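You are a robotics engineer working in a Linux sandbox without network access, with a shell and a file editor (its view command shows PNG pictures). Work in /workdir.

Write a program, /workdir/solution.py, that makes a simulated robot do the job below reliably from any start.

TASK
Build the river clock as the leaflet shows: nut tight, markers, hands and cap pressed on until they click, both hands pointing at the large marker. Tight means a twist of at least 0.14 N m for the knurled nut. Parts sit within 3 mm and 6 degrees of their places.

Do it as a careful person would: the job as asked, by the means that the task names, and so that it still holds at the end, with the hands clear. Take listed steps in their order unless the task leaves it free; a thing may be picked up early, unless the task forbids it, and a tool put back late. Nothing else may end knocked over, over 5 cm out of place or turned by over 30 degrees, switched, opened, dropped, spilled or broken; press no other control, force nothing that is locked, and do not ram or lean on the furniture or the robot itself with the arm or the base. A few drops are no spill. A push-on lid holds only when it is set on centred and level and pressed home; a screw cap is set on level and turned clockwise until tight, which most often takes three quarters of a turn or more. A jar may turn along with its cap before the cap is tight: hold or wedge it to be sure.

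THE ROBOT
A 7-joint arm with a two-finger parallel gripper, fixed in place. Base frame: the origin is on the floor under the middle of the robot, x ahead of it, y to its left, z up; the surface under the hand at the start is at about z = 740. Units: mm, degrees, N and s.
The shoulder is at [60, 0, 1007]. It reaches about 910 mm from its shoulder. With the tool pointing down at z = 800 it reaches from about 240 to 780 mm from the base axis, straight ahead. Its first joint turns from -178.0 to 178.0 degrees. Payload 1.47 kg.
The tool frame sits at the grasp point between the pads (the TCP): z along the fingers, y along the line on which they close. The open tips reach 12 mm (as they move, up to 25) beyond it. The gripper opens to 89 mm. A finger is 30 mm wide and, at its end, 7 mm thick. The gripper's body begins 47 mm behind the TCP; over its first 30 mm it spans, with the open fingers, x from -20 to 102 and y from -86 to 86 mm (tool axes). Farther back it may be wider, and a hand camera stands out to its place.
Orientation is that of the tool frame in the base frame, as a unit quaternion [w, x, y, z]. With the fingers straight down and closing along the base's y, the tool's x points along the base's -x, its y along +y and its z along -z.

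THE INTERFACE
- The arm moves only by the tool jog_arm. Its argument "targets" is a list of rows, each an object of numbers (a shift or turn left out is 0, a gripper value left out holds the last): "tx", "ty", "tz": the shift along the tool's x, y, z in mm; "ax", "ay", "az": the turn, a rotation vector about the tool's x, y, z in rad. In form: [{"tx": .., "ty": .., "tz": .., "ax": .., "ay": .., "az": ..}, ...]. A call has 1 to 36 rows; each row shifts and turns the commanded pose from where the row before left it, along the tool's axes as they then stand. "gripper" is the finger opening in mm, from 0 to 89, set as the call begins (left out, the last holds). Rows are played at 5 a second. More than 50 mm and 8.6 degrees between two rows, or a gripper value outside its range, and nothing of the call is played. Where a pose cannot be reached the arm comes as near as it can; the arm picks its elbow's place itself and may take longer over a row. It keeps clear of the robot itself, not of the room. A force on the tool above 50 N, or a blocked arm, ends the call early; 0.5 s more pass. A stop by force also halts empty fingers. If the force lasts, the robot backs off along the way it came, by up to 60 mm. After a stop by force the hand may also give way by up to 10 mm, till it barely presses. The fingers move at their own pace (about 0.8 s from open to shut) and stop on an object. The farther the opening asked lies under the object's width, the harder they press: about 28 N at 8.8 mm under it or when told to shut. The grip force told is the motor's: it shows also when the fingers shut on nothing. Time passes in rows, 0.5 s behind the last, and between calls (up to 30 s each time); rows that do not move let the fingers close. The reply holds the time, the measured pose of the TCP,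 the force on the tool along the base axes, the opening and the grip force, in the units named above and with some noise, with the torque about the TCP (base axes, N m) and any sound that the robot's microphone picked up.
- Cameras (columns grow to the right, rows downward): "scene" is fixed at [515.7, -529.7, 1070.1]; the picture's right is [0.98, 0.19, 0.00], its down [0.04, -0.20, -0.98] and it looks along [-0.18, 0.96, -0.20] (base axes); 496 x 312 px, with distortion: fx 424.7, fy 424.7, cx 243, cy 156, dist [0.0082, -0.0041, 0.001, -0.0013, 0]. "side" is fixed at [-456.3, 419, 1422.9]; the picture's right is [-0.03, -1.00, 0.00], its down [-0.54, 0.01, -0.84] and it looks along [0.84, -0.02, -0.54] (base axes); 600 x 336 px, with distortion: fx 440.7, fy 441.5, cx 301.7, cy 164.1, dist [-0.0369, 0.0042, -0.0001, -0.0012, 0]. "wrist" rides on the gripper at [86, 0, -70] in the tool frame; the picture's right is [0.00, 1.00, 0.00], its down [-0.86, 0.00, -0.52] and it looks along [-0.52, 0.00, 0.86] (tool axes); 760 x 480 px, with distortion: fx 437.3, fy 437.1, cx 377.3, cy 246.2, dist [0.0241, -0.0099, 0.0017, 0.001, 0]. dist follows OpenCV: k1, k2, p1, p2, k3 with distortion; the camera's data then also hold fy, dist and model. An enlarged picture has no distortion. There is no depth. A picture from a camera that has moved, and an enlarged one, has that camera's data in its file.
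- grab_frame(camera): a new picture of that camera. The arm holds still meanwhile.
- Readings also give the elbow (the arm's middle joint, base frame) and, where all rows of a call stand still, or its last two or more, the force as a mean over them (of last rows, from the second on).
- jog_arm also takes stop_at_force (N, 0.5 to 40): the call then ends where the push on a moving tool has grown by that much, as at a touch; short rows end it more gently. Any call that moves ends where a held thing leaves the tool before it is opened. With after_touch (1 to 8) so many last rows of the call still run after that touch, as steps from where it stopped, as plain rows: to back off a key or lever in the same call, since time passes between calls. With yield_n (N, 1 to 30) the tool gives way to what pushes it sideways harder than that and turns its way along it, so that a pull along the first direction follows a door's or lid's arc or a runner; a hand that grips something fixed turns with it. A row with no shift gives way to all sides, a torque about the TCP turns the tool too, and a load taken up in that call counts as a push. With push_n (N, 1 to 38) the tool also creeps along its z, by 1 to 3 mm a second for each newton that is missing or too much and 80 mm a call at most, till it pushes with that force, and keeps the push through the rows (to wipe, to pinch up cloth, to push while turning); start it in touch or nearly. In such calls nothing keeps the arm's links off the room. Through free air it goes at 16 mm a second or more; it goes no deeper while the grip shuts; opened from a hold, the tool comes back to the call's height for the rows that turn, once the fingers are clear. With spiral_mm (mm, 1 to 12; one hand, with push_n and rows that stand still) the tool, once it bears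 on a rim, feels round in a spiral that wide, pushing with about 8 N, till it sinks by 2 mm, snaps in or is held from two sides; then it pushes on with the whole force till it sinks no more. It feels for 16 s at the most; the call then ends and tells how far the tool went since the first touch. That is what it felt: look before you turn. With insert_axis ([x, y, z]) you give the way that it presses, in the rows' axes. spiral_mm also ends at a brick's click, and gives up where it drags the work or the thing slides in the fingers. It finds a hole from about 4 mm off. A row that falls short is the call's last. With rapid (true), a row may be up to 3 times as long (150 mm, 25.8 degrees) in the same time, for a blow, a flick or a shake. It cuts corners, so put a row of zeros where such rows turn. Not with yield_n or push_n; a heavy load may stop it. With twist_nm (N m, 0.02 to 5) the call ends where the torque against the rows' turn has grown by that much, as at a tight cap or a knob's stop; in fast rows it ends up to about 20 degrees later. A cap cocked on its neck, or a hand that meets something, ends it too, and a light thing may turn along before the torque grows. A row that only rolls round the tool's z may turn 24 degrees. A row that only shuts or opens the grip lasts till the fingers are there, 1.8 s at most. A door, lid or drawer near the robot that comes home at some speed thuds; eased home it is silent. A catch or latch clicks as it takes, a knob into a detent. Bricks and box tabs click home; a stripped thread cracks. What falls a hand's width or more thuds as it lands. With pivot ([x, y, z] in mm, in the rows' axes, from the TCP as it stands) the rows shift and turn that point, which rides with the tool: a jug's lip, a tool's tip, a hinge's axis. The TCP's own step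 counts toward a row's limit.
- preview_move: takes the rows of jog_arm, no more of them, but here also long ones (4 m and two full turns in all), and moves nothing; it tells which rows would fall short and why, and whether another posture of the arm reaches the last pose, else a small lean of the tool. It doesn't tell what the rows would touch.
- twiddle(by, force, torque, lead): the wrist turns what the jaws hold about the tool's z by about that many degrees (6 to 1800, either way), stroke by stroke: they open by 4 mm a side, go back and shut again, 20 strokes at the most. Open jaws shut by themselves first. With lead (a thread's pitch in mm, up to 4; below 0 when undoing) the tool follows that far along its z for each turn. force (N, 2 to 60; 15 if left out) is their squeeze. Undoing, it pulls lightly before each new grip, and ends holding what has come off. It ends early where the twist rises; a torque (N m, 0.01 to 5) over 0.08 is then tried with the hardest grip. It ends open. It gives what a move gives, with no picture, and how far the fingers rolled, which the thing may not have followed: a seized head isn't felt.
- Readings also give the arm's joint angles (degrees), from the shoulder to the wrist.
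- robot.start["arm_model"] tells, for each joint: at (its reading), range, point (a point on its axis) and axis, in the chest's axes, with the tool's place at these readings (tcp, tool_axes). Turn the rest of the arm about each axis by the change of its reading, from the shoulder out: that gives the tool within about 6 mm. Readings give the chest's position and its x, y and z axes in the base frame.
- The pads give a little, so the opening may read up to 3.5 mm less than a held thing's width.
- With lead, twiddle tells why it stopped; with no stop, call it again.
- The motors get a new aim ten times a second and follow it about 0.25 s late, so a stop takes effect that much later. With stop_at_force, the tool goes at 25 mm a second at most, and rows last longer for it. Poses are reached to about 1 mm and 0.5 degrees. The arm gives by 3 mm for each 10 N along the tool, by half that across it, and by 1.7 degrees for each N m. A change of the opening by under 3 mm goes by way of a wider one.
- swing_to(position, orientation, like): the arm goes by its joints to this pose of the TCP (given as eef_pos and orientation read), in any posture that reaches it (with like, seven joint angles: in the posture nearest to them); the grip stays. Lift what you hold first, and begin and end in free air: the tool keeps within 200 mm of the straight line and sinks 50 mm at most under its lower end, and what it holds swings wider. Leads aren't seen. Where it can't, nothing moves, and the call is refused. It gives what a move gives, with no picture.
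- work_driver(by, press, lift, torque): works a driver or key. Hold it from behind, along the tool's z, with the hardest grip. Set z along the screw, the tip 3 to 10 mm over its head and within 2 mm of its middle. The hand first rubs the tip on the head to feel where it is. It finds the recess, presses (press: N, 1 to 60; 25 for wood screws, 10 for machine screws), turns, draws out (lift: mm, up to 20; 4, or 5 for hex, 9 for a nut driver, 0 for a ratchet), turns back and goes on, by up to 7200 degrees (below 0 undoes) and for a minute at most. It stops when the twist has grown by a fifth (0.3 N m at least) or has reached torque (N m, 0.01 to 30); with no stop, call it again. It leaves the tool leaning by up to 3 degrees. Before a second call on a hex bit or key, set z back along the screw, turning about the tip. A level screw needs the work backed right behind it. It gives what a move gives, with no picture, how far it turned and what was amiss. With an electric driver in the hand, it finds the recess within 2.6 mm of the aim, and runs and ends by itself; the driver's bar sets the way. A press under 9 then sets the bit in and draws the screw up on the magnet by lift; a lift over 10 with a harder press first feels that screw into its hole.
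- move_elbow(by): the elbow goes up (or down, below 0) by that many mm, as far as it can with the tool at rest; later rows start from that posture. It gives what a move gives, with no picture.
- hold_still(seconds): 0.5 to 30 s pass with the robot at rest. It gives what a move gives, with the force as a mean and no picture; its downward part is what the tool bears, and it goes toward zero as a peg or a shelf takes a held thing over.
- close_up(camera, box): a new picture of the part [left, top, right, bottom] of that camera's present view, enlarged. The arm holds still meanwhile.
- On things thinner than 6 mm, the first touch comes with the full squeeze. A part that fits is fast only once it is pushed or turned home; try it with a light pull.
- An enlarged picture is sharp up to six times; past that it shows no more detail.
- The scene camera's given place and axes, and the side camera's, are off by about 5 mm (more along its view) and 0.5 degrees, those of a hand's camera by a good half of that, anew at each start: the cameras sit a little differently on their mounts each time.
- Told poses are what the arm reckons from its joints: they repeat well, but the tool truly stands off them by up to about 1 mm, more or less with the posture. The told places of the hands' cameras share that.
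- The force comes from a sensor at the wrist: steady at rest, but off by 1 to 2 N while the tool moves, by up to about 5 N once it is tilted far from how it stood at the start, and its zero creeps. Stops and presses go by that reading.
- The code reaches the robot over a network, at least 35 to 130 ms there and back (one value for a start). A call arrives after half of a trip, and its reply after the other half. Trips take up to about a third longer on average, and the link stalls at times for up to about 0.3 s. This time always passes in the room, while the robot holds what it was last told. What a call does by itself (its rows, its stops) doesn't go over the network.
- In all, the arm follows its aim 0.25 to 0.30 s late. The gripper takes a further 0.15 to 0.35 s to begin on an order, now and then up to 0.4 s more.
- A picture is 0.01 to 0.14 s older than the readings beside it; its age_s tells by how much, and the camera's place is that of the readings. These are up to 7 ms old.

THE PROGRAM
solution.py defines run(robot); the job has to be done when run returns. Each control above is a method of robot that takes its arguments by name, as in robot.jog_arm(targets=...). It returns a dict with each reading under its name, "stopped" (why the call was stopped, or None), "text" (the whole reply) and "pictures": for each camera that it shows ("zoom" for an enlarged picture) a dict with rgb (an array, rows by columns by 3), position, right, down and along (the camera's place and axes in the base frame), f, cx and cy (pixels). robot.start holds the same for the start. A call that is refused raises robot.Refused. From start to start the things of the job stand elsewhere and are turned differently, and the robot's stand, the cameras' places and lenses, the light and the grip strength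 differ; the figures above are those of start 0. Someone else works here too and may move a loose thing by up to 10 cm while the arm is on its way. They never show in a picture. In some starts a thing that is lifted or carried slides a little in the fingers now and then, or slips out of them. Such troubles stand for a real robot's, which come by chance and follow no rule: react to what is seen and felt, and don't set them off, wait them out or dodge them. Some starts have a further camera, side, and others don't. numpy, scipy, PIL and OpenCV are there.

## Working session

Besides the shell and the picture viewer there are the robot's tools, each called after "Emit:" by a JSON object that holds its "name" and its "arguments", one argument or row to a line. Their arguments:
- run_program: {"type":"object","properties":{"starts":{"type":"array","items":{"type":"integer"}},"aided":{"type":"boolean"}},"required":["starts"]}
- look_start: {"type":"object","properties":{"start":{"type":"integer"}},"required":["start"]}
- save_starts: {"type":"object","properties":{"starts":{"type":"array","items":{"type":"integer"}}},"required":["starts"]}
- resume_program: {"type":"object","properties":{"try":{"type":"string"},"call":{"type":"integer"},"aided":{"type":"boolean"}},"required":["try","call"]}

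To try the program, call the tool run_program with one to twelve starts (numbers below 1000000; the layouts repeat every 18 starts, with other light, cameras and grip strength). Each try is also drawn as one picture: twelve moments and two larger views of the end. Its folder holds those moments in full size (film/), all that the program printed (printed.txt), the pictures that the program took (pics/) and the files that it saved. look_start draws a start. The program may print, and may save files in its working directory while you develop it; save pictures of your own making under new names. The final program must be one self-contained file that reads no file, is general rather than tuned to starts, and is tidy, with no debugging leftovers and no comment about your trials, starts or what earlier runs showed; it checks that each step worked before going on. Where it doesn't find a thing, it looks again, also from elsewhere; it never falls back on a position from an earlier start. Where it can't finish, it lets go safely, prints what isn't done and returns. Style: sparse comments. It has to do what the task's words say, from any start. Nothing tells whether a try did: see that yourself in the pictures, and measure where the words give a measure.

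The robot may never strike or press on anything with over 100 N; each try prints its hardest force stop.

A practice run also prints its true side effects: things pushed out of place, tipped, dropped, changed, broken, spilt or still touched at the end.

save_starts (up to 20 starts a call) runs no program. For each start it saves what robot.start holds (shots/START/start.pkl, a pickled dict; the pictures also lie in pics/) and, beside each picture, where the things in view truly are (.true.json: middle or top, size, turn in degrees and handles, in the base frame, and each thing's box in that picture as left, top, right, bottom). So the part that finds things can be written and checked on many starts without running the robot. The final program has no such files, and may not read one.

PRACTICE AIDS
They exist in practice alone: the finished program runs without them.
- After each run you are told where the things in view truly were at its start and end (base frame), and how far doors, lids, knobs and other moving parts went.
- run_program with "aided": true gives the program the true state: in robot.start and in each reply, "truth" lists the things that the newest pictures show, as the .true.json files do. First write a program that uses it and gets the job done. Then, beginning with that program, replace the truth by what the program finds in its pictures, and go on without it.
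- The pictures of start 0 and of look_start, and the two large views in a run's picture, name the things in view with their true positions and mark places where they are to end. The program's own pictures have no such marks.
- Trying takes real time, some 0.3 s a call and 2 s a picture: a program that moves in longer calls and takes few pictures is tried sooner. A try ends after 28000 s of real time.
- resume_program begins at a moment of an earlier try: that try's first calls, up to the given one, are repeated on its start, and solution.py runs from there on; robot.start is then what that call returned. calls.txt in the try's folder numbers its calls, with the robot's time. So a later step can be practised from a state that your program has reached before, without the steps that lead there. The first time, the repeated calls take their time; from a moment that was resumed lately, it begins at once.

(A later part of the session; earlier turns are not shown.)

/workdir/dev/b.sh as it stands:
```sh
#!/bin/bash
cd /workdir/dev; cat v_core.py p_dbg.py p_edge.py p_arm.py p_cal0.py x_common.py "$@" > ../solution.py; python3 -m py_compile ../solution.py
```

```bash
cd /workdir/src; diff -rq . ../bak3 | head; cat b.sh; cat f_bench.py
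```

```text
Files ./z_drop.py and ../bak3/z_drop.py differ
#!/bin/bash
cd /workdir/src; cat a_core.py b_edge.py c_map.py d_parts.py e_arm.py f_bench.py g_face.py h_hand.py h_job.py "$@" > ../solution.py; python3 -m py_compile ../solution.py


Grasp = namedtuple('Grasp', 'pos yaw lean width opening squeeze', defaults=[0])


def find_dot(view, point):
    """Pixel of the white dot within a few mm of the point, or None."""
    offsets = grid((0, 0), 5, .25, 0)
    radius = apart(offsets, 0)
    for attempt in range(3):
        pixels = view.project(point + offsets)
        if not view.inside(pixels).all():
            return None
        patch = view.sample(pixels, view.rgb).min(2)
        if attempt == 0:
            point = point + offsets[np.unravel_index(cv2.GaussianBlur(patch, (0, 0), 6).argmax(), patch.shape)]
            continue
        high, low = np.median(patch[radius < 1.3]), np.median(patch[(radius > 3.7) & (radius < 5)])
        if high < 1.2 * low + 2:
            return None
        weight = ramp((patch - low) / (high - low), .3, .7) * (radius < 4)
        point = point + (weight[..., None] * offsets).sum((0, 1)) / weight.sum()
    return view.project(point) if 14 < weight.sum() / 16 < 27 else None


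class Bench:
    """What stands where, and how the arm gets about among it."""

    def __init__(self, robot):
        self.arm = Arm(robot)
        self.things = []
        self.held = None
        self.colour = None
        self.free = np.zeros((0, 3))
        self.surveys = 0
        self.blanks = []

    def one(self, kind):
        return next((t for t in self.things if t.kind == kind), None)

    def loose(self):
        return [t for t in self.things if t.kind in SHAPES and not t.fitted]

    def hull(self, width):
        points = tool_points(width)
        if self.held is None:
            return points
        shape = SHAPES[self.held.kind]
        load = np.vstack([shell(*[(-shape.width / 2, shape.width / 2)] * 2, (0, shape.height), 10), *(lump[::3] for lump in shape.lumps)])
        if self.held.kind in HANDS:
            load = np.vstack([load, line((0, 0, 0), (55, 0, 0), 8)[:, :3]])
        return np.vstack([points, self.held.pos + load @ self.held.axes.T])

    def clearance(self, pos, axes, width, skip=(), floor=0.):
        """Level distance from the gripper to the things that it reaches down to; it may just touch the floor."""
        points = pos + tool_points(width) @ axes.T
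        points[np.abs(points[:, 2] - floor - .5) < 2.5, 2] = floor + 3
        distance, depth = gaps([t for t in self.things if t not in skip], points)
        return np.where(depth > -1.5, distance, 99).min()

    def floor(self, points):
        supports = [t for t in self.things if t.kind in ('jig', 'block', 'face')]
        flat = np.reshape(points, (-1, 3))
        distance, depth = gaps(supports, flat)
        return np.where(distance < 0, depth + flat[:, 2:], TABLE).max(1).reshape(np.shape(points)[:-1])

    def go(self, pos, axes, width=None, margin=11., skip=None):
        """Travel as low as the things on the way allow, turning the way that the wrist can."""
        arm, (start, turn) = self.arm, self.arm.aim
        (yaw, lean), (yaw_end, lean_end) = yaw_and_lean(turn), yaw_and_lean(axes)
        azimuth, azimuth_end = arm.kin.azimuth(start), arm.kin.azimuth(pos)
        spin = azimuth_end - azimuth + wrap(yaw_end - azimuth_end) - wrap(yaw - azimuth)
        rows = max(1, math.ceil(apart(pos, start) / (20 if self.held else 40)), math.ceil(math.hypot(spin, lean_end - lean) / 8.4))
        poses = [(start + (pos - start) * s, upright(yaw + spin * s, lean + (lean_end - lean) * s))
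                 for s in np.linspace(0, 1, 3 * rows + 1)]
        hull, lows = self.hull(max(arm.width, width or 0)), []
        for p, r in poses:
            points = p + hull @ r.T
            distance, depth = gaps([t for t in self.things if t is not skip or apart(p, pos) > 12], points)
            lows.append(p[2] + max(np.where(distance < margin, depth, -999).max(), TABLE - points[:, 2].min()) + margin)
        lows = ndimage.maximum_filter1d(np.array(lows), 7)
        lows = np.minimum(np.maximum.accumulate(lows), np.maximum.accumulate(lows[::-1])[::-1])
        route = [(at_height(p, max(min(start[2], pos[2]) if self.held else p[2], low)), r) for (p, r), low in zip(poses, lows)][::3]
        route = route[:1] * (2 if route[0][0][2] > start[2] + 2 else 0) + route[1:]
        if route[-1][0][2] > pos[2] + 2:
            route.append(route[-1])
        options = {} if width is None else {'gripper': float(width)}
        if not arm.jog(route + [(pos, axes)], step=25 if self.held else 45, rest=1, **options):
            raise Trouble(f'the arm stopped on its way: {arm.reply["stopped"] or "out of reach"}')
        arm.true_up()

    def swing_is_clear(self, joints, pos, axes, width):
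        goal = self.arm.kin.posture(pos, axes)
        if goal is None:
            return False
        for s in np.linspace(0, 1, 25):
            p, r, _, _ = self.arm.kin.forward(joints + (goal - joints) * s)
            points = p + self.hull(width) @ r.T
            if points[:, 2].min() < TABLE + 90 or any(touches(t, points, 35) for t in self.things):
                return False
        return True

    def change_posture(self, pos, axes, width=None):
        """Swing to a pose with the wrist set another way, high up and away from the leaflet."""
        arm, jig = self.arm, self.one('jig')
        start, turn = arm.aim
        for height, back in ((930, 0), (960, 50), (1000, 100), (1060, 60), (1100, 130), (1150, 0)):
            before, after = (at_height(p - back * jig.axes[:, 1], max(p[2], height)) for p in (start, pos))
            joints = arm.kin.solve(before, turn, arm.joints)
            if (joints is not None and self.swing_is_clear(joints, after, axes, arm.width)
                    and arm.kin.margin([(after, axes), (pos, axes)]) > 5):
                options = {} if width is None else {'gripper': float(width)}
                if arm.move(before, **options) and arm.swing(after, axes) and arm.move(pos, axes, rest=1):
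                    arm.true_up()
                    return True
        return False

    def go_to_look(self, pos, axes, width):
        """Near its shoulder the arm may drift into a mirrored posture, in which its readings are off; that is undone."""
        self.go(pos, axes, width)
        if abs(self.arm.joints[2]) > 70:
            self.change_posture(pos, axes)

    def viewpoint(self, target, yaw, lean, distance):
        """Pose that has the target in the middle of the picture, or as nearly as the arm reaches."""
        axes, (place, turn) = upright(yaw, lean), self.arm.lens_place
        pos = target - axes @ (place + distance * turn[:, 2])
        for _ in range(20):
            if self.arm.kin.reaches(pos, axes):
                break
            pos = pos - 15 * heading(self.arm.kin.azimuth(pos))
        return pos, axes

    def overhead(self, target, yaw):
        return self.viewpoint(at_height(target, TABLE), yaw, 31, 500)

    def find_jig(self):
        arm = self.arm
        azimuth = arm.kin.azimuth(arm.pos)
        arm.move(at_height(arm.pos, 1130), gripper=89.)
        for turn in (15, 45, 75, -15, -45, 105, -75, 135, -105):
            centre = arm.kin.shoulder + 500 * heading(azimuth + turn)
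            if abs(azimuth + turn) < 140 and arm.swing(*self.overhead(centre, azimuth + turn)):
                view = arm.look()
                score, pos, yaw = Survey([view]).find(PATTERNS['jig'], at_height(centre, 756), 400, 6.)
                if score > .7:
                    self.colour = bench_colour(view)
                    self.things.append(Thing('jig', at_height(pos, TABLE + 12), rot_z(yaw)))
                    return
        raise Trouble('the jig is not in sight')

    def survey(self):
        """Look over the whole bench, each time from other places."""
        jig, views = self.one('jig'), []
        x, y = ((0, 0), (70, -70), (-70, 70))[self.surveys % 3]
        self.surveys += 1
        for along in (370, 120, -140):
            self.go_to_look(*self.overhead(jig.spot(along + x, y), jig.yaw + 90), 89)
            views.append(self.arm.look())
        self.map_fixtures(Survey(views))
        if not self.arm.mount.any() and self.one('face'):
            self.calibrate()
            for view in views:
                view.correct(self.arm.mount)
            self.map_fixtures(Survey(views), ('jig', 'leaflet', 'block'))
        self.map_parts(Survey(views))

    def map_fixtures(self, survey, kinds=('jig', 'leaflet', 'face', 'block')):
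        # kind: height of what is seen, height of the foot, grid step, least score
        searches = {'jig': (16, 12, 6, .7), 'leaflet': (0, 0, 6, .72), 'face': (38, 24, 6, .55), 'block': (17, 0, 6, .4)}
        for kind in kinds:
            known, (seen, foot, step, least) = self.one(kind), searches[kind]
            if known and known.fitted:
                continue
            centre = at_height(self.one('jig').spot(0 if kind == 'jig' else 70, 0), TABLE + seen)
            score, pos, yaw = survey.find(PATTERNS[kind], centre, {'jig': 30, 'leaflet': 330}.get(kind, 520), step)
            if known and kind == 'face':
                yaw = known.yaw + wrap(yaw - known.yaw, 180)
            if score > least:
                self.things = [t for t in self.things if t is not known] + [Thing(kind, at_height(pos, TABLE + foot), rot_z(yaw))]

    def map_parts(self, survey):
        before = self.loose()
        self.things = [t for t in self.things if t not in before]
        jig = self.one('jig')
        points = grid(jig.spot(70, 0), 520, 2., TABLE)
        points[..., 2] = self.floor(points) + 8
        bare = ndimage.maximum_filter(points[..., 2], 9) < TABLE + 9
        top = survey.bench_top(points)
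        screws_and_posts = [jig.spot(*spot) for a, b in CORNERS for spot in ((88 * a, 2.5 + 85.5 * b), (50 * a, 50 * b))]
        allowed = ndimage.maximum_filter(top, 11) & np.all([apart(points, spot) > 9 for spot in screws_and_posts], 0)

        def metal(t):
            return np.maximum(shiny(t), pale(t) * bare)

        def exclude(thing, margin):
            allowed[gaps([thing], points.reshape(-1, 3))[0].min(1).reshape(allowed.shape) < margin] = False

        def add(kind, place, yaw=0.):
            self.things.append(Thing(kind, at_height(place, self.floor(place)), rot_z(yaw)))
            exclude(self.things[-1], 9 if kind == 'movement' else 5)

        for thing in self.things:
            if thing.kind == 'leaflet':
                x, y, _ = np.moveaxis((points - thing.pos) @ thing.axes, 2, 0)
                allowed &= (y < -8) | (np.abs(x) > 222 + y / 4)
            elif thing.kind in ('face', 'rest') and not thing.fitted:
                exclude(thing, 9)
            elif thing.kind == 'movement':
                allowed &= apart(points, thing.pos) > 20
            elif thing.kind in SHAPES:
                exclude(thing, 4)
        for blank in self.blanks:
            allowed &= apart(points, blank) > 8
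        inland = allowed & ndimage.minimum_filter(top, 15)
        for _, place in [] if self.one('movement') else survey.peaks(PATTERNS['dark'], points, inland, .55, 20, 1):
            score, square, yaw = survey.find(PATTERNS['movement'], place + 10 * UP, 24, 4.)
            add('movement', square if score > .6 else place, yaw)
        nut = Pattern(20, 1, [(metal, band(6.5, 10.5), 1), (metal, band(0, 3), -.5), (metal, band(15, 19), -1)])
        stud = Pattern(20, 1, [(metal, band(0, 5.5), 1), (metal, band(11, 15), -1), (wooden, band(13, 19), .3)])
        raised = points[..., 2] - 8 - TABLE
        for kind, pattern, where, least in (('washer', PATTERNS['washer'], True, .7), ('washer', PATTERNS['washer'], raised == 17, .25),
                                            ('washer', PATTERNS['washer'], True, .45), ('nut', nut, True, .42)):
            for _, place in [] if self.one(kind) else survey.peaks(pattern, points, allowed & where, least, 20, 1):
                add(kind, place)
        hubs = survey.peaks(PATTERNS['hub'], points, allowed & (np.abs(raised - 14) > 6), .25, 14, 7)
        matches = [(*survey.find(PATTERNS[kind], hub - 4 * UP, 2, 2.), kind) for _, hub in hubs for kind in HANDS if not self.one(kind)]
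        for score, place, yaw, kind in sorted(matches, key=lambda m: -m[0]):
            if score > .45 and not self.one(kind) and all(gaps([t], place[None])[0].min() > 4 for t in self.things if t.kind in HANDS):
                add(kind, place, yaw)
        washer = self.one('washer')
        if washer and not washer.fitted and washer.pos[2] == TABLE + 17:
            washer.pos = survey.near(PATTERNS['washer'], at_height(washer.pos, TABLE + 28), 6, 1., [0])[1] - 2 * UP
        wanted = 5 - sum(t.kind in STUDS for t in self.things)
        for rank, (score, place) in enumerate(survey.peaks(stud, points, allowed, .45, 13, wanted + 2)):
            same = [t for t in before if t.kind in STUDS and apart(t.middle, place) < 5]
            if rank < wanted or score > .75:
                self.things += same[:1] or [Thing('stud', at_height(place, self.floor(place)))]
        coarse = points[::4, ::4]
        self.free = coarse[ndimage.uniform_filter(survey.shares([bench], coarse)[0], 11) > .9] - 8 * UP

    def sight_dots(self, view, face):
        """The face's dots that the picture shows, as places on the face and pixels."""
        _, top, yaw = Survey([view], self.colour).near(PATTERNS['dots'], face.spot(0, 0, 14), 14, 1., face.yaw + np.arange(-12, 12.1, 1.5))
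        pixels = [find_dot(view, top + dot @ rot_z(yaw).T) for dot in DOTS]
        seen = [k for k, p in enumerate(pixels) if p is not None]
        if len(seen) < 4:
            return []
        face.pos, face.axes = top - 14 * UP, rot_z(yaw)
        return [(view, DOTS[seen], np.array([pixels[k] for k in seen]))]

    def fit_dots(self, face, sights, free_mount=False):
        """Fit the face's pose, and the camera's mount if it is free, to sighted dots; False if they don't agree."""
        top, scale = face.spot(0, 0, 14), free_mount * np.array([8, 8, 8, .8, .8, .8])

        def misfit(x):
            for view, _, _ in sights:
                view.correct(self.arm.mount + scale * x[4:])
            return np.concatenate([(view.project(top + x[:3] + dots @ rot_z(face.yaw + x[3]).T) - pixels).ravel()
                                   for view, dots, pixels in sights] + [x[2:3] * (1 if free_mount else .3), x[4:]])

        fit = least_squares(misfit, np.zeros(10), loss='soft_l1', f_scale=.3)
        if not sights or np.percentile(np.abs(fit.fun[:-7]), 80) > .7:
            return False
        face.pos, face.axes = face.pos + fit.x[:3], rot_z(face.yaw + fit.x[3])
        self.arm.mount = self.arm.mount + scale * fit.x[4:]
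        return True

    def calibrate(self):
        """Find how the hand camera sits from views of the face's dots, and which side of the face is the flat."""
        face, sights = self.one('face'), []
        azimuth = self.arm.kin.azimuth(face.pos)
        for turn, aside in ((125, 0), (0, -75), (0, 75), (-125, 0), (-60, 0), (60, 0)):
            target = face.spot(0, 0, 14) + aside * heading(azimuth - 90) - abs(aside) / 3 * heading(azimuth)
            self.go_to_look(*self.viewpoint(target, azimuth + turn, 0, 230), 89)
            sights += self.sight_dots(self.arm.look(), face)
            if len(sights) >= 4 and self.fit_dots(face, sights, free_mount=True):
                survey = Survey([s[0] for s in sights], self.colour)
                scores = [survey.near(PATTERNS['twelve'], face.spot(0, 0, 14), 1, 1., [face.yaw + turn])[0] for turn in (0, 180)]
                face.axes = rot_z(face.yaw + 180 * np.argmax(scores))
                return
        raise Trouble('the dots on the face cannot be made out')

    def plan_grasp(self, thing, yaws=None, tips=None, leans=(0, 12, 22, 32, 42), offsets=(0, -7, 7), corner=-12.5, whole=None):
        """The reachable grasp with the most room round the fingers, upright where that is possible."""
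        shape, kin = SHAPES[thing.kind], self.arm.kin
        azimuth, current = kin.azimuth(thing.pos), yaw_and_lean(self.arm.aim[1])[0]
        yaws = azimuth + np.arange(-135, 136, 7.5) if yaws is None else [y for y in yaws if abs(wrap(y - azimuth)) < 150]
        low, tips = thing.middle[2] - (shape.width if thing.lies else shape.height) / 2, shape.tips if tips is None else tips
        floor = self.floor(thing.middle)
        for lean in leans:
            options = []
            for yaw, offset in product(yaws, offsets if lean == 0 or thing.kind in ('movement', 'bush') else [corner]):
                axes = upright(yaw, lean)
                width = shape.height if thing.lies and abs(axes[:, 1] @ thing.axes[:, 2]) > .7 else shape.width
                height = max(tips, min(tips, 2) + (15 + offset) * math.sin(math.radians(lean))) + .7
                pos = at_height(thing.middle, low + height) - axes @ [offset, 0, tip_reach(width)]
                for gap in (13, 7):
                    room = self.clearance(pos, axes, width + gap, [thing, whole], floor)
                    cost = abs(wrap(yaw - azimuth)) / 120 + abs(wrap(yaw - current)) / 240 + abs(offset) / 4 + (gap < 10)
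                    if room > -1:
                        options.append((min(room, 4.5) - cost, Grasp(pos, yaw, lean, width, width + gap)))
                    if room > 4.5:
                        break
            for _, grasp in sorted(options, key=lambda o: -o[0])[:12]:
                axes = upright(grasp.yaw, lean)
                if kin.reaches(grasp.pos, axes) and kin.reaches(grasp.pos + 55 * UP, axes):
                    return grasp
        return None

    def has_in_view(self, pos, axes, target):
        place, turn = self.arm.lens_place
        right, down, along = ((target - pos) @ axes - place) @ turn
        return abs(right) < .5 * along and -.3 * along < down < .1 * along

    def close_ups(self, target, yaw, lean, distance, half, width):
        """Enlarged pictures of the target from two sides, the last with the camera toward yaw if there is room."""
        current, azimuth = yaw_and_lean(self.arm.aim[1])[0], self.arm.kin.azimuth(target)
        side = math.copysign(1, wrap(current - azimuth) - wrap(yaw - azimuth))
        poses = []
        for turn in np.array([0, 70, -70, 40, -40, 100, -100]) * side:
            leans = [0, lean / 2, lean] if poses else [lean]
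            options = ((tilt, self.viewpoint(target, yaw + turn, tilt, distance + more)) for tilt in leans for more in (0, 40, 90))
            if len(poses) < 2 and abs(wrap(yaw - azimuth) + turn) < 155:
                poses += islice((pose for tilt, pose in options
                                 if self.clearance(*pose, width) > 8 and (tilt == lean or self.has_in_view(*pose, target))), 1)
        if not poses:
            raise Trouble('there is no room for a close look')
        views = []
        for pose in poses[::-1]:
            self.go_to_look(*pose, width)
            views.append(self.arm.close_up(target, half))
        return views
```

```bash
cd /workdir/src; cat h_hand.py
```

```text
class Handler(Bench):
    """Takes parts, carries them and sets them down."""

    def __init__(self, robot):
        super().__init__(robot)
        self.keep_out = np.zeros((0, 3))
        self.grasp = None
        self.seat = None

    def choose_grasp(self, thing):
        """A grasp, and whether it serves the part's next step or only moves it to a better place."""
        kind, plan, along = thing.kind, partial(self.plan_grasp, thing), bearing(thing.axes[:, 2])
        if kind == 'movement' and thing.lies:
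            plan = partial(self.plan_grasp, Thing('bush', thing.spot(0, 0, 33), thing.axes))
        elif kind == 'movement' and thing.leans:
            plan = partial(self.plan_grasp, Thing('bush', thing.spot(0, 0, 25), thing.axes), whole=thing)
        if thing.lies and kind != 'washer':
            grasp = plan([along], .5, (0,), [{'movement': 0, 'nut': -13.5, 'cap': -13.5}.get(kind, -15)])
            turns = [0, 180] * (kind not in HANDS) + [90, 270] * (kind != 'movement')
            return (grasp, True) if grasp else (plan(along + np.array(turns), .5), False)
        if thing.leans or thing.lies:
            yaws = thing.yaw + np.array([0, 180]) if kind in HANDS else along + np.array([0, 180, 15, -15, 165, 195])
            lowest = 3 if kind == 'movement' else SHAPES[kind].tips
            return next(filter(None, (plan(yaws, lowest + more) for more in (0, 2, 4))), None), False
        if not thing.standing:
            grasp = plan([thing.yaw] if kind in HANDS else None, 2, (0,), [-11])
            return (grasp, True) if grasp else (plan(thing.yaw + np.arange(-45, 316, 15) if kind in HANDS else None, 2), False)
        if kind == 'washer':
            if thing.pos[2] < self.floor(thing.pos) + 5:
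                grasp = plan(tips=-.7, leans=(45,), corner=-15)
                return grasp and grasp._replace(width=24, squeeze=18), True
            across = self.one('block').yaw + 90
            return plan([across, across + 180]) or plan(across + np.array([-15, 15, 165, 195])) or plan(), True
        yaws = thing.yaw + np.arange(0, 360, 90) if kind == 'movement' else None
        offsets = (0,) if kind in ('movement', 'nut') + HANDS else (0, -7, 7)
        grasp = plan(thing.yaw + HUB_FLATS if kind in HANDS else yaws, leans=(0,), offsets=offsets)
        return (grasp, True) if grasp else (plan(yaws), False)

    def by_shaft(self, thing):
        movement = self.one('movement')
        return bool(movement and movement.fitted and apart(thing.middle, movement.pos) < 25)

    def over_hole(self, place):
        block, face = self.one('block'), self.one('face')
        if self.floor(place) == TABLE + 17:
            return abs((place - block.pos) @ block.axes[:, 1]) < 8
        return any(apart(place, face.pos + 62 * heading(face.yaw + angle)) < 8 for angle in range(0, 360, 90))

    def missing_studs(self):
        fitted = [t.kind for t in self.things if t.fitted]
        return [kind for kind, count in zip(STUDS, (3, 1, 1)) if fitted.count(kind) < count]

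    def locate(self, thing, views):
        """Refine the part's kind and pose from close pictures; False if it isn't there."""
        floors, kinds = [float(self.floor(thing.middle))], self.missing_studs() if thing.kind in STUDS + ('stud',) else [thing.kind]
        if thing.kind == 'washer' and floors[0] == TABLE + 17:
            floors.append(TABLE + 26)
        elif 'marker' in kinds[0] and self.over_hole(thing.middle):
            floors.append(floors[0] - 7)
        reach = 24 if self.by_shaft(thing) or thing.kind in HANDS + ('movement',) else 12
        rises = np.arange(0, 37, 4) if self.by_shaft(thing) else np.arange(0, 13, 3)
        others = [lump for t in self.things if t.fitted and t.kind in SHAPES for lump in t.lumps[:3]]
        found = identify(views, kinds, thing.middle, floors, reach, rises, others)
        if found:
            thing.kind, thing.pos, thing.axes = found.kind, found.pos, found.axes
        return found is not None

    def look_closely(self, thing):
        grasp, _ = self.choose_grasp(thing)
        yaw, lean = (grasp.yaw, min(grasp.lean, 32)) if grasp else (self.arm.kin.azimuth(thing.pos), 12)
        ahead, height, distance, half = {'movement': (0, 25, 200, 58), 'hour hand': (12, 4, 170, 40),
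                                         'minute hand': (18, 4, 170, 48)}.get(thing.kind, (0, 0, 165, 25))
        target = thing.spot(ahead, 0, height) if height else thing.middle
        half += 18 * self.by_shaft(thing)
        return self.locate(thing, self.close_ups(target, yaw, lean, distance, half, max(SHAPES[thing.kind].width + 13, 40)))

    def inspect(self, thing):
        """Look at a part from close by; one that isn't there is struck off, and the bench searched anew."""
        if self.look_closely(thing):
            return True
        self.things.remove(thing)
        self.blanks.append(thing.middle)
        if thing.kind != 'stud' or sum(t.kind in STUDS + ('stud',) for t in self.things) < 5:
            self.survey()
        return False

    def take(self, thing, grasp):
        arm, axes = self.arm, upright(grasp.yaw, grasp.lean)
        self.go(at_height(grasp.pos, max(grasp.pos[2], thing.top + tip_reach(grasp.opening)) + 5), axes, width=grasp.opening, skip=thing)
        if abs(arm.width - grasp.opening) > 2:
            arm.grip(grasp.opening)
        low = (grasp.pos + tool_points(grasp.opening) @ axes.T)[:, 2].min() - self.floor(thing.middle)
        if low < 0 or (grasp.lean and low < 5):
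            arm.feel([(grasp.pos - (low + 4) * UP, axes)], 2.5, step=2)
            if not grasp.squeeze:
                arm.rise(1., rest=1)
        else:
            arm.feel([(grasp.pos, axes)], 3.5, step=5, rest=1)
        if arm.pos[2] - grasp.pos[2] > 4.5:
            raise Trouble(f'the fingers met something beside the {thing.kind}')
        if abs(arm.grip(grasp.squeeze) - grasp.width) > 3:
            raise Trouble(f'the fingers missed the {thing.kind}')
        pos, turn = (thing.pos - arm.pos) @ arm.axes, arm.axes.T @ thing.axes
        if thing.kind == 'movement' and thing.standing:
            turn = axes.T @ rot_z(grasp.yaw)
        if thing.fitted:
            arm.zero()
            arm.roll(-12, turn=3, rest=1)
            if 'pop' not in arm.sounds:
                raise Trouble(f'the {thing.kind} does not come loose')
        self.things.remove(thing)
        self.held, self.grasp = Thing(thing.kind, pos, turn), grasp
        self.held.pos[1] -= self.held.middle[1]
        self.seat = self.sight_hold()
        arm.rise(14, step=10)

    def holding(self):
        return self.held is not None and self.arm.width > self.grasp.width - 3

    def sight_hold(self):
        """How far the held part seems to be under its place in the fingers, and how far turned."""
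        arm, held, shape = self.arm, self.held, SHAPES[self.held.kind]
        pos, axes, is_hand = arm.pos + arm.axes @ held.pos, arm.axes @ held.axes, held.kind in HANDS
        half = {'movement': 50, 'hour hand': 36, 'minute hand': 46}.get(held.kind, 20)
        view = arm.close_up(pos + axes @ [12 * is_hand, 0, shape.height / 2], half)
        turns = [axes, blade_turned([view], Thing(held.kind, pos, axes), [0, -2, -4])] if is_hand else [axes]
        fits = (fit_edges([view], shape.edges, pos - drop * UP, turn, [.15, .4, 1.2, 0, 0, 2 * is_hand], (1.3, .7, .4), arm.axes)
                for drop, turn in product((-2.5, 0, 2.5, 5, 7.5), turns))
        fit = max(fits, key=lambda f: f.share - .01 * abs(pos[2] - f.pos[2]) - .04 * apart(f.axes[:, 0], axes[:, 0]))
        return np.array([pos[2] - fit.pos[2], wrap(bearing(fit.axes[:, 0]) - bearing(axes[:, 0]))])

    def has_slid(self):
        now = self.sight_hold()
        return min(now[0], now[0] - self.seat[0]) > 3 or min(abs(now[1]), abs(now[1] - self.seat[1])) > 3

    def tool_for(self, spot, yaw, lean=None):
        """Tool pose, its camera toward yaw, at which the held part rests on the spot."""
        axes = upright(yaw, self.grasp.lean if lean is None else lean)
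        return resting(self.held.kind, axes @ self.held.axes, spot, spot[2]).middle - axes @ self.held.middle, axes

    def twist(self):
        """Which way the held part points, against the tool's yaw."""
        part = Thing(self.held.kind, np.zeros(3), upright(0, self.grasp.lean) @ self.held.axes)
        return bearing(part.axes[:, 2]) if part.lies else part.yaw * (part.kind in HANDS)

    def best_yaw(self, foot, yaws):
        azimuth, fitted = self.arm.kin.azimuth(foot), [t for t in self.things if t.fitted]
        for room, yaw in product((15, 1), yaws):
            pos, axes = self.tool_for(foot, yaw)
            if (abs(wrap(yaw - azimuth)) < 140 and self.clearance(pos, axes, self.grasp.width + 10, fitted) > room
                    and self.arm.kin.reaches(pos, axes)):
                return yaw
        raise Trouble(f'no way to bring the {self.held.kind} to its place')

    def lower(self, foot, yaw, above, slack):
        """Bring the held part down to its place from that height, feeling for the way in; gives how high it ends."""
        arm, (pos, axes) = self.arm, self.tool_for(foot, yaw)
        self.go(pos + (above + 8) * UP, axes)
        if self.holding() and self.has_slid():
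            raise Trouble(f'the {self.held.kind} slid in the fingers')
        arm.move(pos + (above + 5) * UP, axes, rest=1)
        arm.true_up()
        arm.feel([(pos - 3 * UP, axes)], 3.)
        for _ in range(3):
            if self.holding() and arm.pos[2] - pos[2] > slack and not arm.snapped():
                arm.jog([], rest=4, push_n=9., spiral_mm=3., insert_axis=[float(v) for v in -arm.axes[2]])
                arm.aim = arm.pos, arm.aim[1]
        if not self.holding():
            raise Trouble(f'the {self.held.kind} slipped out of the fingers')
        return arm.pos[2] - pos[2]

    def let_go(self, spot):
        """Take the load off, open and rise; gives the part as it is taken to stand."""
        arm, held = self.arm, self.held
        if arm.push > 2:
            arm.move(at_height(arm.aim[0], arm.pos[2] + .3), rest=2)
        thing = Thing(held.kind, spot, rot_z(bearing(arm.axes @ held.axes[:, 0])))
        self.held = None
        self.things.append(thing)
        arm.grip(self.grasp.width + 10)
        arm.rise(25, step=12)
        return thing

    def set_down(self, spot, yaw, lean=None):
        pos, axes = self.tool_for(spot, yaw, lean)
        self.go(pos + 16 * UP, axes)
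        self.arm.feel([(pos - 2.5 * UP, axes)], 2.5, step=3)
        self.let_go(spot)

    def free_spots(self):
        """Bare places on the bench within easy reach, best first."""
        spots, jig = self.free, self.one('jig')
        reach = apart(spots, self.arm.kin.shoulder)
        room = gaps(self.things, spots)[0].min(1) - 25 * (self.held.kind in HANDS + ('movement',))
        for point in self.keep_out:
            room = np.minimum(room, apart(spots, point))
        detour = apart(spots, self.arm.pos) + apart(spots, jig.spot(170, -40))
        cost = detour / 4 + np.maximum(np.abs(reach - 470), 110) - 9 * np.minimum(room, 50)
        return spots[np.argsort(cost)[:200:5]]

    def set_aside(self):
        arm, turn = self.arm, self.twist() / 2
        for spot in self.free_spots():
            yaw = arm.kin.azimuth(spot) - turn
            pos, axes = self.tool_for(spot, yaw)
            if self.clearance(pos, axes, self.grasp.width + 14) > 12 and arm.kin.reaches(pos, axes):
                return self.set_down(spot, yaw)
        raise Trouble('no room on the bench')

    def tip_over(self, spots, leans):
        """Set the held part down with the gripper leaning far over, which turns the part by as much."""
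        arm, hull = self.arm, tool_points(self.grasp.width + 10)
        for lean, spot, turn in product(leans, spots, (60, -60, 80, -80, 45, -45, 100, -100)):
            yaw = arm.kin.azimuth(spot) + turn
            pos, axes = self.tool_for(spot, yaw, lean)
            path = [self.tool_for(spot + 45 * UP, yaw, angle) for angle in np.linspace(0, lean, 12)]
            if (self.clearance(pos, axes, self.grasp.width + 10) > 6 and (pos + hull @ axes.T)[:, 2].min() > TABLE + 1.5
                    and all(self.clearance(*pose, self.grasp.width + 10) > 10 for pose in path)
                    and arm.kin.margin(path + [(pos, axes)]) > 8):
                self.go(*path[0])
                if not arm.jog(path[1:], turn=6):
                    raise Trouble('the arm was stopped while it leaned over')
                self.set_down(spot, yaw, lean)
                arm.jog(path[::-1])
                return
        raise Trouble(f'no room to turn the {self.held.kind} over')

    def stand_up(self, thing):
        """Turn the held part toward upright; one that must turn far is set on the face, where the gripper can hang over the edge."""
        tilt, face = math.degrees(math.acos(np.clip(thing.axes[2, 2], -1, 1))), self.one('face')
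        if 'marker' in thing.kind and thing.lies or thing.kind in HANDS and not thing.lies:
            self.tip_over([face.spot(47 * a, -47 * b, 14) for a, b in CORNERS], min(tilt, 86) - np.array([0, 5]))
        else:
            self.tip_over(self.free_spots()[:12], [min(tilt, 63)])

    def likeliest(self, kind):
        """The loose thing to try first for such a part; any that lies on the clock comes before the others."""
        things = [t for t in self.things if not t.fitted and (t.kind == kind or t.kind == 'stud' and kind in STUDS)]
        return min(things, key=lambda t: (self.floor(t.middle) < TABLE + 40, t.kind != kind, apart(t.pos, self.arm.pos)), default=None)

    def search_by_shaft(self, kind):
        """Look where a survey can't tell a dropped part from those that are fitted."""
        if self.one('face').fitted:
            thing = Thing(kind, self.one('movement').spot(0, 0, 32), rot_z(self.one('jig').yaw + 90))
            if self.look_closely(thing):
                self.things = [t for t in self.things if t.kind != thing.kind or t.kind in STUDS] + [thing]

    def fetch(self, kind):
        """Find such a part and take it, first moving it or standing it up if it can't be fitted as it is."""
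        first_survey, searched = self.surveys, False
        for _ in range(20):
            if self.surveys > first_survey + 4:
                break
            if not searched and (self.likeliest(kind) is None or self.surveys > first_survey + 1):
                searched = True
                self.search_by_shaft(kind)
            thing = self.likeliest(kind)
            if thing is None:
                self.things, self.blanks = [t for t in self.things if t.fitted or t.kind not in STUDS], []
                self.survey()
                continue
            if not self.inspect(thing) or thing.kind != kind:
                continue
            grasp, direct = self.choose_grasp(thing)
            if grasp is None:
                self.make_room(thing)
                continue
            self.take(thing, grasp)
            if not direct:
                self.set_aside()
            elif not thing.standing:
                self.stand_up(thing)
            else:
                return
        raise Trouble(f'no {kind} could be found and taken')

    def move_away(self, thing):
        if self.inspect(thing):
            grasp, _ = self.choose_grasp(thing)
            if grasp is None:
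                raise Trouble(f'the {thing.kind} is in the way')
            self.take(thing, grasp)
            self.set_aside()

    def make_room(self, thing):
        near = [t for t in self.loose() if t is not thing and gaps([t], thing.middle[None])[0].min() < 45]
        if not near:
            raise Trouble(f'the {thing.kind} cannot be taken where it is')
        self.move_away(min(near, key=lambda t: apart(t.middle, thing.middle)))

    def clear(self, in_the_way):
        for _ in range(8):
            things = [t for t in self.loose() if in_the_way(t)]
            if not things:
                return
            self.move_away(things[0])
        raise Trouble('parts stay in the way')

    def turn_upright(self):
        arm, jig = self.arm, self.one('jig')
        yaw, lean = yaw_and_lean(arm.axes)
        if abs(arm.axes[2, 1]) > .5:
            if not self.change_posture(*self.viewpoint(jig.spot(0, 0, 32), jig.yaw + 90, 0, 260), 80):
                raise Trouble('the wrist cannot be turned back')
        elif lean > 45:
            arm.move(arm.pos + 30 * UP, upright(yaw))

    def get_free(self):
        """Put down what the fingers still hold and rise."""
        arm = self.arm
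        arm.aim = arm.pos, arm.axes
        if not self.holding():
            if self.held and arm.grip(0) > 1.5:
                arm.feel([(arm.pos - 60 * UP, arm.axes)], 2.5)
            self.held = None
            arm.grip(arm.width + 10)
        arm.rise(40, step=10)
        self.turn_upright()
        if self.held:
            self.set_aside()
```

```bash
cd /workdir/src; cat h_job.py
```

```text
class Job(Handler):
    """The steps of the leaflet."""
    attempts = 6

    def __init__(self, robot):
        super().__init__(robot)
        self.pinched = []
        self.doubts = []
        self.mishaps = (Trouble, robot.Refused, ValueError, cv2.error)

    def prepare(self):
        for _ in range(3):
            if not all(self.one(kind) for kind in ('face', 'leaflet', 'block')):
                self.survey()
        if not self.one('face'):
            raise Trouble('the face is not in sight')
        jig = self.one('jig')
        for turn in (0, -40, 40):
            views = self.close_ups(jig.spot(0, 0, 6), jig.yaw + 90 + turn, 0, 185, 62, 89)
            jig.pos, jig.axes, share = fit_edges(views, jig_edges, jig.pos, jig.axes, [3, 3, .5, 0, 0, 2], (3.5, 2, 1.2, .6, .4))
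            if share > .4:
                jig.fitted = True
                return
        raise Trouble('the nest cannot be made out')

    def clear_jig(self):
        self.clear(lambda t: t.kind != 'movement' and gaps([self.one('jig')], t.middle[None])[0].min() < 0)

    def seat_movement(self):
        jig = self.one('jig')
        self.clear_jig()
        self.fetch('movement')
        if self.lower(jig.pos, self.best_yaw(jig.pos, jig.yaw + np.array([90, 0, 180])), 10, 3) > 3:
            raise Trouble('the movement does not go into the nest')
        movement = self.let_go(jig.pos)
        views = self.close_ups(jig.spot(0, 0, 30), jig.yaw + 90, 0, 190, 52, 66)
        movement.pos, movement.axes, share = fit_edges(views, movement_edges, jig.pos, jig.axes, [2, 2, .5, 0, 0, 2])
        if share < .4 or apart(movement.pos, jig.pos) > 2.5:
            raise Trouble('the movement does not sit in the nest')
        movement.pos[2], movement.fitted = jig.pos[2], True

    def sight_face(self, turn=0):
        face = self.one('face')
        self.go_to_look(*self.viewpoint(face.spot(0, 0, 14), self.one('jig').yaw + 90 + turn, 0, 215), 80)
        return self.fit_dots(face, self.sight_dots(self.arm.look(), face))

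    def look_at_face(self):
        if not any(self.sight_face(turn) for turn in (0, -60, 60)):
            raise Trouble('the face is not where it was')

    def pinch_path(self, pinch):
        """Poses from over the rest to clear of the jig, each with the fingers' opening."""
        face, movement, axes = self.one('face'), self.one('movement'), self.one('jig').axes
        shift, turn = movement.pos - face.pos, wrap(bearing(axes[:, 0]) - face.yaw)
        carry = [pinch.carrying(at_height(face.pos + shift * s, TABLE + 100), rot_z(face.yaw + turn * s)) for s in (.33, .66)]
        parts = [*pinch.picking(face), carry, *pinch.placing(movement.pos, axes)]
        return [(*pose, width) for part, width in zip(parts, (36, 36, 36, 22, 14, 14, 14, 14, 23)) for pose in part]

    def rank_pinches(self):
        """Ways to take the face that the arm reaches, with the low points that the gripper sweeps, best first."""
        face, kin, ranked = self.one('face'), self.arm.kin, []
        fixed = [t for t in self.things if t.kind in ('jig', 'block', 'leaflet')] + [rest_of(face)]
        for pinch in (Pinch(angle, side) for angle in range(165, 355, 5) for side in (1, -1)):
            path = self.pinch_path(pinch)
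            points = np.vstack([pos + tool_points(width) @ axes.T for pos, axes, width in path])
            points = points[points[:, 2] < TABLE + 42]
            distance, depth = gaps(fixed, points)
            room = np.where(depth > -1, distance, 99).min()
            margin = kin.margin([pose[:2] for pose in path]) if room > 1.5 else -1
            if margin > 5:
                ranked.append((min(margin, 25) + 2 * min(room, 5) - 4 * sum(touches(t, points) for t in self.loose()), pinch, points))
        return [r[1:] for r in sorted(ranked, key=lambda r: -r[0])]

    def reach_for_face(self):
        """Bring the gripper, turned on its side, over the rim of the face."""
        arm, face = self.arm, self.one('face')
        for pinch, points in [r for r in self.rank_pinches() if all(abs(r[0].angle - a) > 7 for a in self.pinched)][:6]:
            self.keep_out = points[::7]
            self.clear(lambda t: touches(t, points))
            path = [pose[:2] for pose in self.pinch_path(pinch)]
            if self.change_posture(*path[0], 36) and arm.can_follow(path):
                self.pinched.append(pinch.angle)
                if not self.fit_dots(face, self.sight_dots(arm.look(), face)):
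                    break
                face.pos[2] = TABLE + 24
                return pinch
        raise Trouble('the face cannot be reached')

    def carry_face(self, pinch):
        """Pinch the face and leave it on the shaft, or else back on its rest."""
        arm = self.arm
        down, under, lift, close, up = pinch.picking(self.one('face'))
        if arm.jog(down, rest=1) and arm.jog(under, step=8, rest=1, stop_at_force=6.):
            arm.jog(lift, turn=5, rest=1)
            arm.grip(22)
            arm.jog(close, turn=5, rest=1)
            if abs(arm.grip(0, rest=3) - 13) < 3:
                if arm.jog(up, step=10, turn=3) and self.thread_face(pinch):
                    return
                if arm.width < 10:
                    arm.jog([(arm.pos - 30 * arm.axes[:, 2] + rise * UP, arm.axes) for rise in (5, 90)], step=15)
                    raise Trouble('the face slipped out of the fingers')
                arm.jog(up[::-1] + close, step=10, turn=3)
            arm.grip(22)
            arm.jog(lift[-1:], turn=5)
            arm.grip(36)
            arm.jog(lift[::-1], turn=5)
        arm.jog(under[:1] + down[::-1], step=15)
        raise Trouble('the face could not be brought onto the shaft')

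    def sight_held_face(self, pinch):
        """Measure how the face sits in the pinch; gives the shaft's foot as the same pictures show it."""
        arm, movement = self.arm, self.one('movement')
        views = [arm.look()] + [arm.enlarge(np.array([377, row]), np.array([127, 80])) for row in (80, 220, 400)]
        axes = arm.axes @ pinch.hold[1].T
        pos, axes = sight_rim(views, arm.pos - axes @ pinch.hold[0], axes)
        pinch.hold = (arm.pos - pos) @ axes, axes.T @ arm.axes
        shaft = fit_edges(views[2:3], turned([(5, 19, 43.5)] + SHAFT[1:], spacing=.3), movement.pos, np.eye(3), [0, 3, 3, 0, 0, 0],
                          (3, 2, 1.2, .6, .4), rot_z(bearing(movement.pos - views[0].pos)))
        return at_height(shaft.pos, movement.pos[2]), heading(bearing(movement.pos - views[0].pos))

    def thread_face(self, pinch):
        """Lower the held face over the shaft, feeling for it along the line of sight, and slip out from under it."""
        arm, jig, movement = self.arm, self.one('jig'), self.one('movement')
        (pos, tool), = pinch.placing(movement.pos, jig.axes)[0]
        if not arm.jog([(pos + 8 * UP, tool), (pos, tool)], step=20, turn=4, rest=2):
            return False
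        arm.true_up()
        shaft, ray = self.sight_held_face(pinch)
        for along in (0, -2.5, 2.5, -5, 5):
            over, thread, leave = pinch.placing(shaft + along * ray, jig.axes)
            arm.jog(over, step=8, turn=3, rest=1)
            arm.true_up()
            short = arm.feel(thread, 4., step=3, turn=2)
            if arm.width < 10:
                return False
            if short < 5:
                face = self.one('face')
                self.things = [t for t in self.things if t.kind != 'rest'] + [rest_of(face)]
                face.pos, face.axes = movement.pos + 18 * UP, jig.axes
                arm.grip(23)
                arm.jog(leave[:3], step=5, turn=3, stop_at_force=8.)
                arm.jog(leave[2:])
                return True
        arm.jog(over, step=8, turn=3)
        return False

    def face_is_seated(self):
        face, jig, place = self.one('face'), self.one('jig'), self.one('movement').pos + 18 * UP
        face.pos, face.axes = place, jig.axes
        return (self.sight_face() and apart(face.pos, place) < 3 and abs(face.pos[2] - place[2]) < 1.5
                and abs(wrap(face.yaw - jig.yaw)) < 3.5)

    def square_face(self):
        """Push the flat into line with the sides of the open fingers, just over the fence, going the way that it must turn."""
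        arm, jig = self.arm, self.one('jig')
        axes, height = upright(jig.yaw + 90), 29.5 + tip_reach(66)
        aside = 25 * np.sign(wrap(self.one('face').yaw - jig.yaw))
        self.go(jig.spot(aside, -104, height + 22), axes, width=66)
        if arm.move(jig.spot(aside, -104, height), step=8, stop_at_force=4.):
            arm.jog([(jig.spot(aside, -97.5, height), axes), (jig.spot(0, -87.5, height), axes)], step=2.5, stop_at_force=8.)
        arm.jog([(arm.aim[0] - 12 * jig.axes[:, 1] + rise * UP, axes) for rise in (0, 30)], step=10)

    def seat_face(self):
        if apart(self.one('face').pos, self.one('movement').pos) > 25:
            self.clear_jig()
            self.look_at_face()
            if abs(self.one('face').pos[2] - TABLE - 24) > 4:
                raise Trouble('the face is off its rest')
            self.carry_face(self.reach_for_face())
            self.turn_upright()
        for attempt in range(5):
            if attempt:
                self.square_face()
            if self.face_is_seated():
                self.one('face').fitted = True
                return
        raise Trouble('the face does not lie on the movement')

    def look_at_shaft(self, stack=(), half=26):
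        """Measure the shaft, with the parts that are on it as (radius, bottom, top); gives the pictures."""
        movement, top = self.one('movement'), max([33] + [s[2] for s in stack])
        sections = list(stack) + [(radius, max(low, top), high) for radius, low, high in SHAFT if high > top + 2]
        views = self.close_ups(movement.spot(0, 0, 50), self.one('jig').yaw + 90, 0, 165, half, 50)
        fit = fit_edges(views, turned(sections, spacing=.5), movement.pos, movement.axes, [1.5, 1.5, .4, 0, 0, 0], (1.6, 1, .6, .4))
        if fit.share > .5:
            movement.pos = at_height(fit.pos, movement.pos[2])
        return views

    def record(self, kind, foot):
        """Count the part as fitted, and forget what was taken for it."""
        self.things = [t for t in self.things if t.kind != kind] + [Thing(kind, foot)]
        self.things[-1].fitted = True

    def washer_is_on(self):
        views, foot = self.look_at_shaft(), self.one('movement').spot(0, 0, 32)
        fit = fit_edges(views, lambda _: ring(12.5, 2), foot, np.eye(3), [1, 1, 1, 0, 0, 0], (2, 1.2, .6, .4))
        return fit.share > .68 and np.linalg.norm(fit.pos - foot) < 2.5

    def seat_washer(self):
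        movement = self.one('movement')
        if not self.washer_is_on():
            self.fetch('washer')
            foot = movement.spot(0, 0, 32)
            if self.lower(foot, self.best_yaw(foot, self.one('jig').yaw + np.array([90, 60, 120, 30])), 39, 9) > 9:
                raise Trouble('the washer does not go on the shaft')
            self.let_go(foot)
            if not self.washer_is_on():
                raise Trouble('the washer does not lie on the face')
        self.record('washer', movement.spot(0, 0, 32))

    def nut_height(self):
        """How high the nut is on the shaft, or None."""
        views, movement = self.look_at_shaft(STACK[:1]), self.one('movement')
        fit = max((fit_edges(views, SHAPES['nut'].edges, movement.spot(0, 0, height), np.eye(3), [.5, .5, 1, 0, 0, 0], (1.3, .7, .4))
                   for height in (34, 36.5, 39, 41.5)), key=lambda f: f.share)
        covered = match_outline(views, [brass_mask(view, fit.pos) for view in views], Thing('nut', fit.pos), 4, [0], .15)
        return fit.pos[2] - movement.pos[2] if covered else None

    def grip_nut(self, yaw):
        """Take a new hold with the wrist wound back."""
        arm, pos = self.arm, self.one('movement').spot(0, 0, 36.6 + tip_reach(22))
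        arm.grip(32)
        arm.roll(wrap(yaw - yaw_and_lean(arm.aim[1])[0] - 120) + 120)
        arm.move(pos, upright(yaw), step=10, rest=1)
        arm.true_up()
        arm.move(pos, upright(yaw), rest=3)
        arm.zero()
        if abs(arm.grip(0) - 22) > 2.5:
            raise Trouble('the fingers missed the nut')

    def tighten(self, yaw):
        """Turn on slowly; the fingers ride over the knurl before they could strip the thread. Gives the twist reached."""
        arm, twists = self.arm, []
        self.grip_nut(yaw)
        arm.roll(-160, turn=6)
        for _ in range(14):
            arm.roll(-5, rest=1)
            twists.append(arm.twist)
        return sorted(twists)[-2]

    def seat_nut(self):
        arm, movement = self.arm, self.one('movement')
        yaw, twists = arm.kin.azimuth(movement.pos) + 115, [0]
        if self.nut_height() is None:
            self.fetch('nut')
            if self.lower(movement.spot(0, 0, 39.5), yaw, 32, 3) > 3:
                raise Trouble('the nut does not reach the thread')
            self.held = None
            arm.rise(-1.5)
            arm.roll(-230, lead=1., twist_nm=.08)
        else:
            self.go(movement.spot(0, 0, 85 + tip_reach(32)), upright(yaw), width=32)
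        self.record('nut', movement.spot(0, 0, 34))
        for _ in range(16):
            self.grip_nut(yaw)
            if not arm.roll(-230, lead=1., twist_nm=.08):
                twists.append(self.tighten(yaw))
            if max(twists) > .165 or sum(twist > .1 for twist in twists) == 3:
                break
        arm.grip(32)
        arm.rise(45, step=15)
        height = self.nut_height()
        if max(twists) < .115 or height is None or height > 38:
            raise Trouble('the nut does not get tight')
        if max(twists) < .135:
            self.doubts.append(f'the fingers could twist the nut with only {max(twists):.2f} N m')
        self.look_at_face()

    def press_home(self, foot, yaw, above):
        """Press the held part on until it clicks, giving way to what pushes it sideways."""
        arm, kind = self.arm, self.held.kind
        for _ in range(3):
            self.lower(foot, yaw, above, 2.5)
            for _ in range(12):
                if arm.snapped() or arm.push > 20:
                    break
                arm.move(arm.aim[0] + .12 * at_height(arm.force - arm.unloaded[0], 0) - 1.6 * UP, rest=1)
            if arm.snapped():
                return self.let_go(foot)
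            arm.move(at_height(arm.aim[0], arm.pos[2] + above), step=4, stop_at_force=6.)
        raise Trouble(f'the {kind} does not click')

    def is_seated(self, part):
        """Whether the part is seen in its place; the way that a hand points is measured as well."""
        is_hand, azimuth = part.kind in HANDS, self.one('jig').yaw + 90
        for turn in (0, -35):
            views = self.close_ups(part.middle, azimuth + turn, 0, 175, 55 if is_hand else 25, 50)
            axes = blade_turned(views, part, [0]) if is_hand else part.axes
            fit = fit_edges(views, SHAPES[part.kind].edges, part.pos, axes, [2, 2, 2, 0, 0, 3 * is_hand])
            if fit.share > .45 and np.linalg.norm(fit.pos - part.pos) < 3:
                part.axes = fit.axes
                return True
        return False

    def click_on(self, foot, above, yaws):
        """Fit the held part at foot, with the gripper turned one of these ways."""
        part = self.press_home(foot, self.best_yaw(foot, yaws), above)
        if not self.arm.snapped():
            raise Trouble(f'the {part.kind} came loose again')
        part.fitted = True
        if not self.is_seated(part):
            self.doubts.append(f'the {part.kind} clicked but is not seen in its place')

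    def seat_marker(self, kind, angle):
        self.look_at_face()
        face = self.one('face')
        foot, yaws = face.pos + 62 * heading(face.yaw + angle) + 6.7 * UP, face.yaw + 90 + np.array([0, -30, 30, -60, 60, -90, 90])
        self.fetch(kind)
        self.click_on(foot, 11, yaws)

    def seat_hand(self, kind, level):
        """A hand that doesn't point at the large marker is taken off and set anew."""
        self.look_at_face()
        twelve, height = self.one('face').yaw + 90, STACK[level][1]
        for _ in range(3):
            hand = self.one(kind)
            if hand and hand.fitted:
                self.take(hand, self.choose_grasp(hand)[0])
            else:
                self.look_at_shaft(STACK[1:level])
                self.fetch(kind)
            self.click_on(self.one('movement').spot(0, 0, height), 71 - height, [twelve - self.twist()])
            error = abs(wrap(self.one(kind).yaw - twelve))
            if error < 3.5:
                return
        self.doubts.append(f'the {kind} points {error:.0f} degrees past the large marker')

    def seat_cap(self):
        self.look_at_shaft(STACK[2:])
        self.fetch('cap')
        self.click_on(self.one('movement').spot(0, 0, 63.7), 8, self.one('jig').yaw + np.array([90, 60, 120]))

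    def steps(self):
        markers = [(f'marker at {hour}', partial(self.seat_marker, 'large marker' if hour == 12 else 'small marker', 90 - 30 * hour))
                   for hour in (3, 6, 9, 12)]
        return [('survey', self.prepare), ('movement', self.seat_movement), ('face', self.seat_face), ('washer', self.seat_washer),
                ('nut', self.seat_nut), *markers, ('hour hand', partial(self.seat_hand, 'hour hand', 2)),
                ('minute hand', partial(self.seat_hand, 'minute hand', 3)), ('cap', self.seat_cap)]

    def persist(self, name, step):
        """Try a step until it works, getting free and looking over the bench again after each mishap."""
        for attempt in range(self.attempts):
            try:
                if attempt:
                    self.get_free()
                    self.blanks = []
                    self.survey()
                return step()
            except self.mishaps as trouble:
                print(f'{name}: {trouble}')
        raise Trouble(f'{self.attempts} attempts at the {name} failed')

    def withdraw(self):
        for _ in range(3):
            try:
                self.get_free()
                self.arm.move(at_height(self.arm.aim[0], max(self.arm.aim[0][2], TABLE + 250)))
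                return
            except self.mishaps as trouble:
                print(trouble)


def run(robot):
    job = Job(robot)
    left = job.steps()
    try:
        job.find_jig()
        while left:
            job.persist(*left[0])
            left.pop(0)
        print('; '.join(job.doubts) or 'The clock is built.')
    except Exception as trouble:
        print(f'Stopped: {trouble}. Not done: {", ".join(name for name, _ in left)}.')
    job.withdraw()
```

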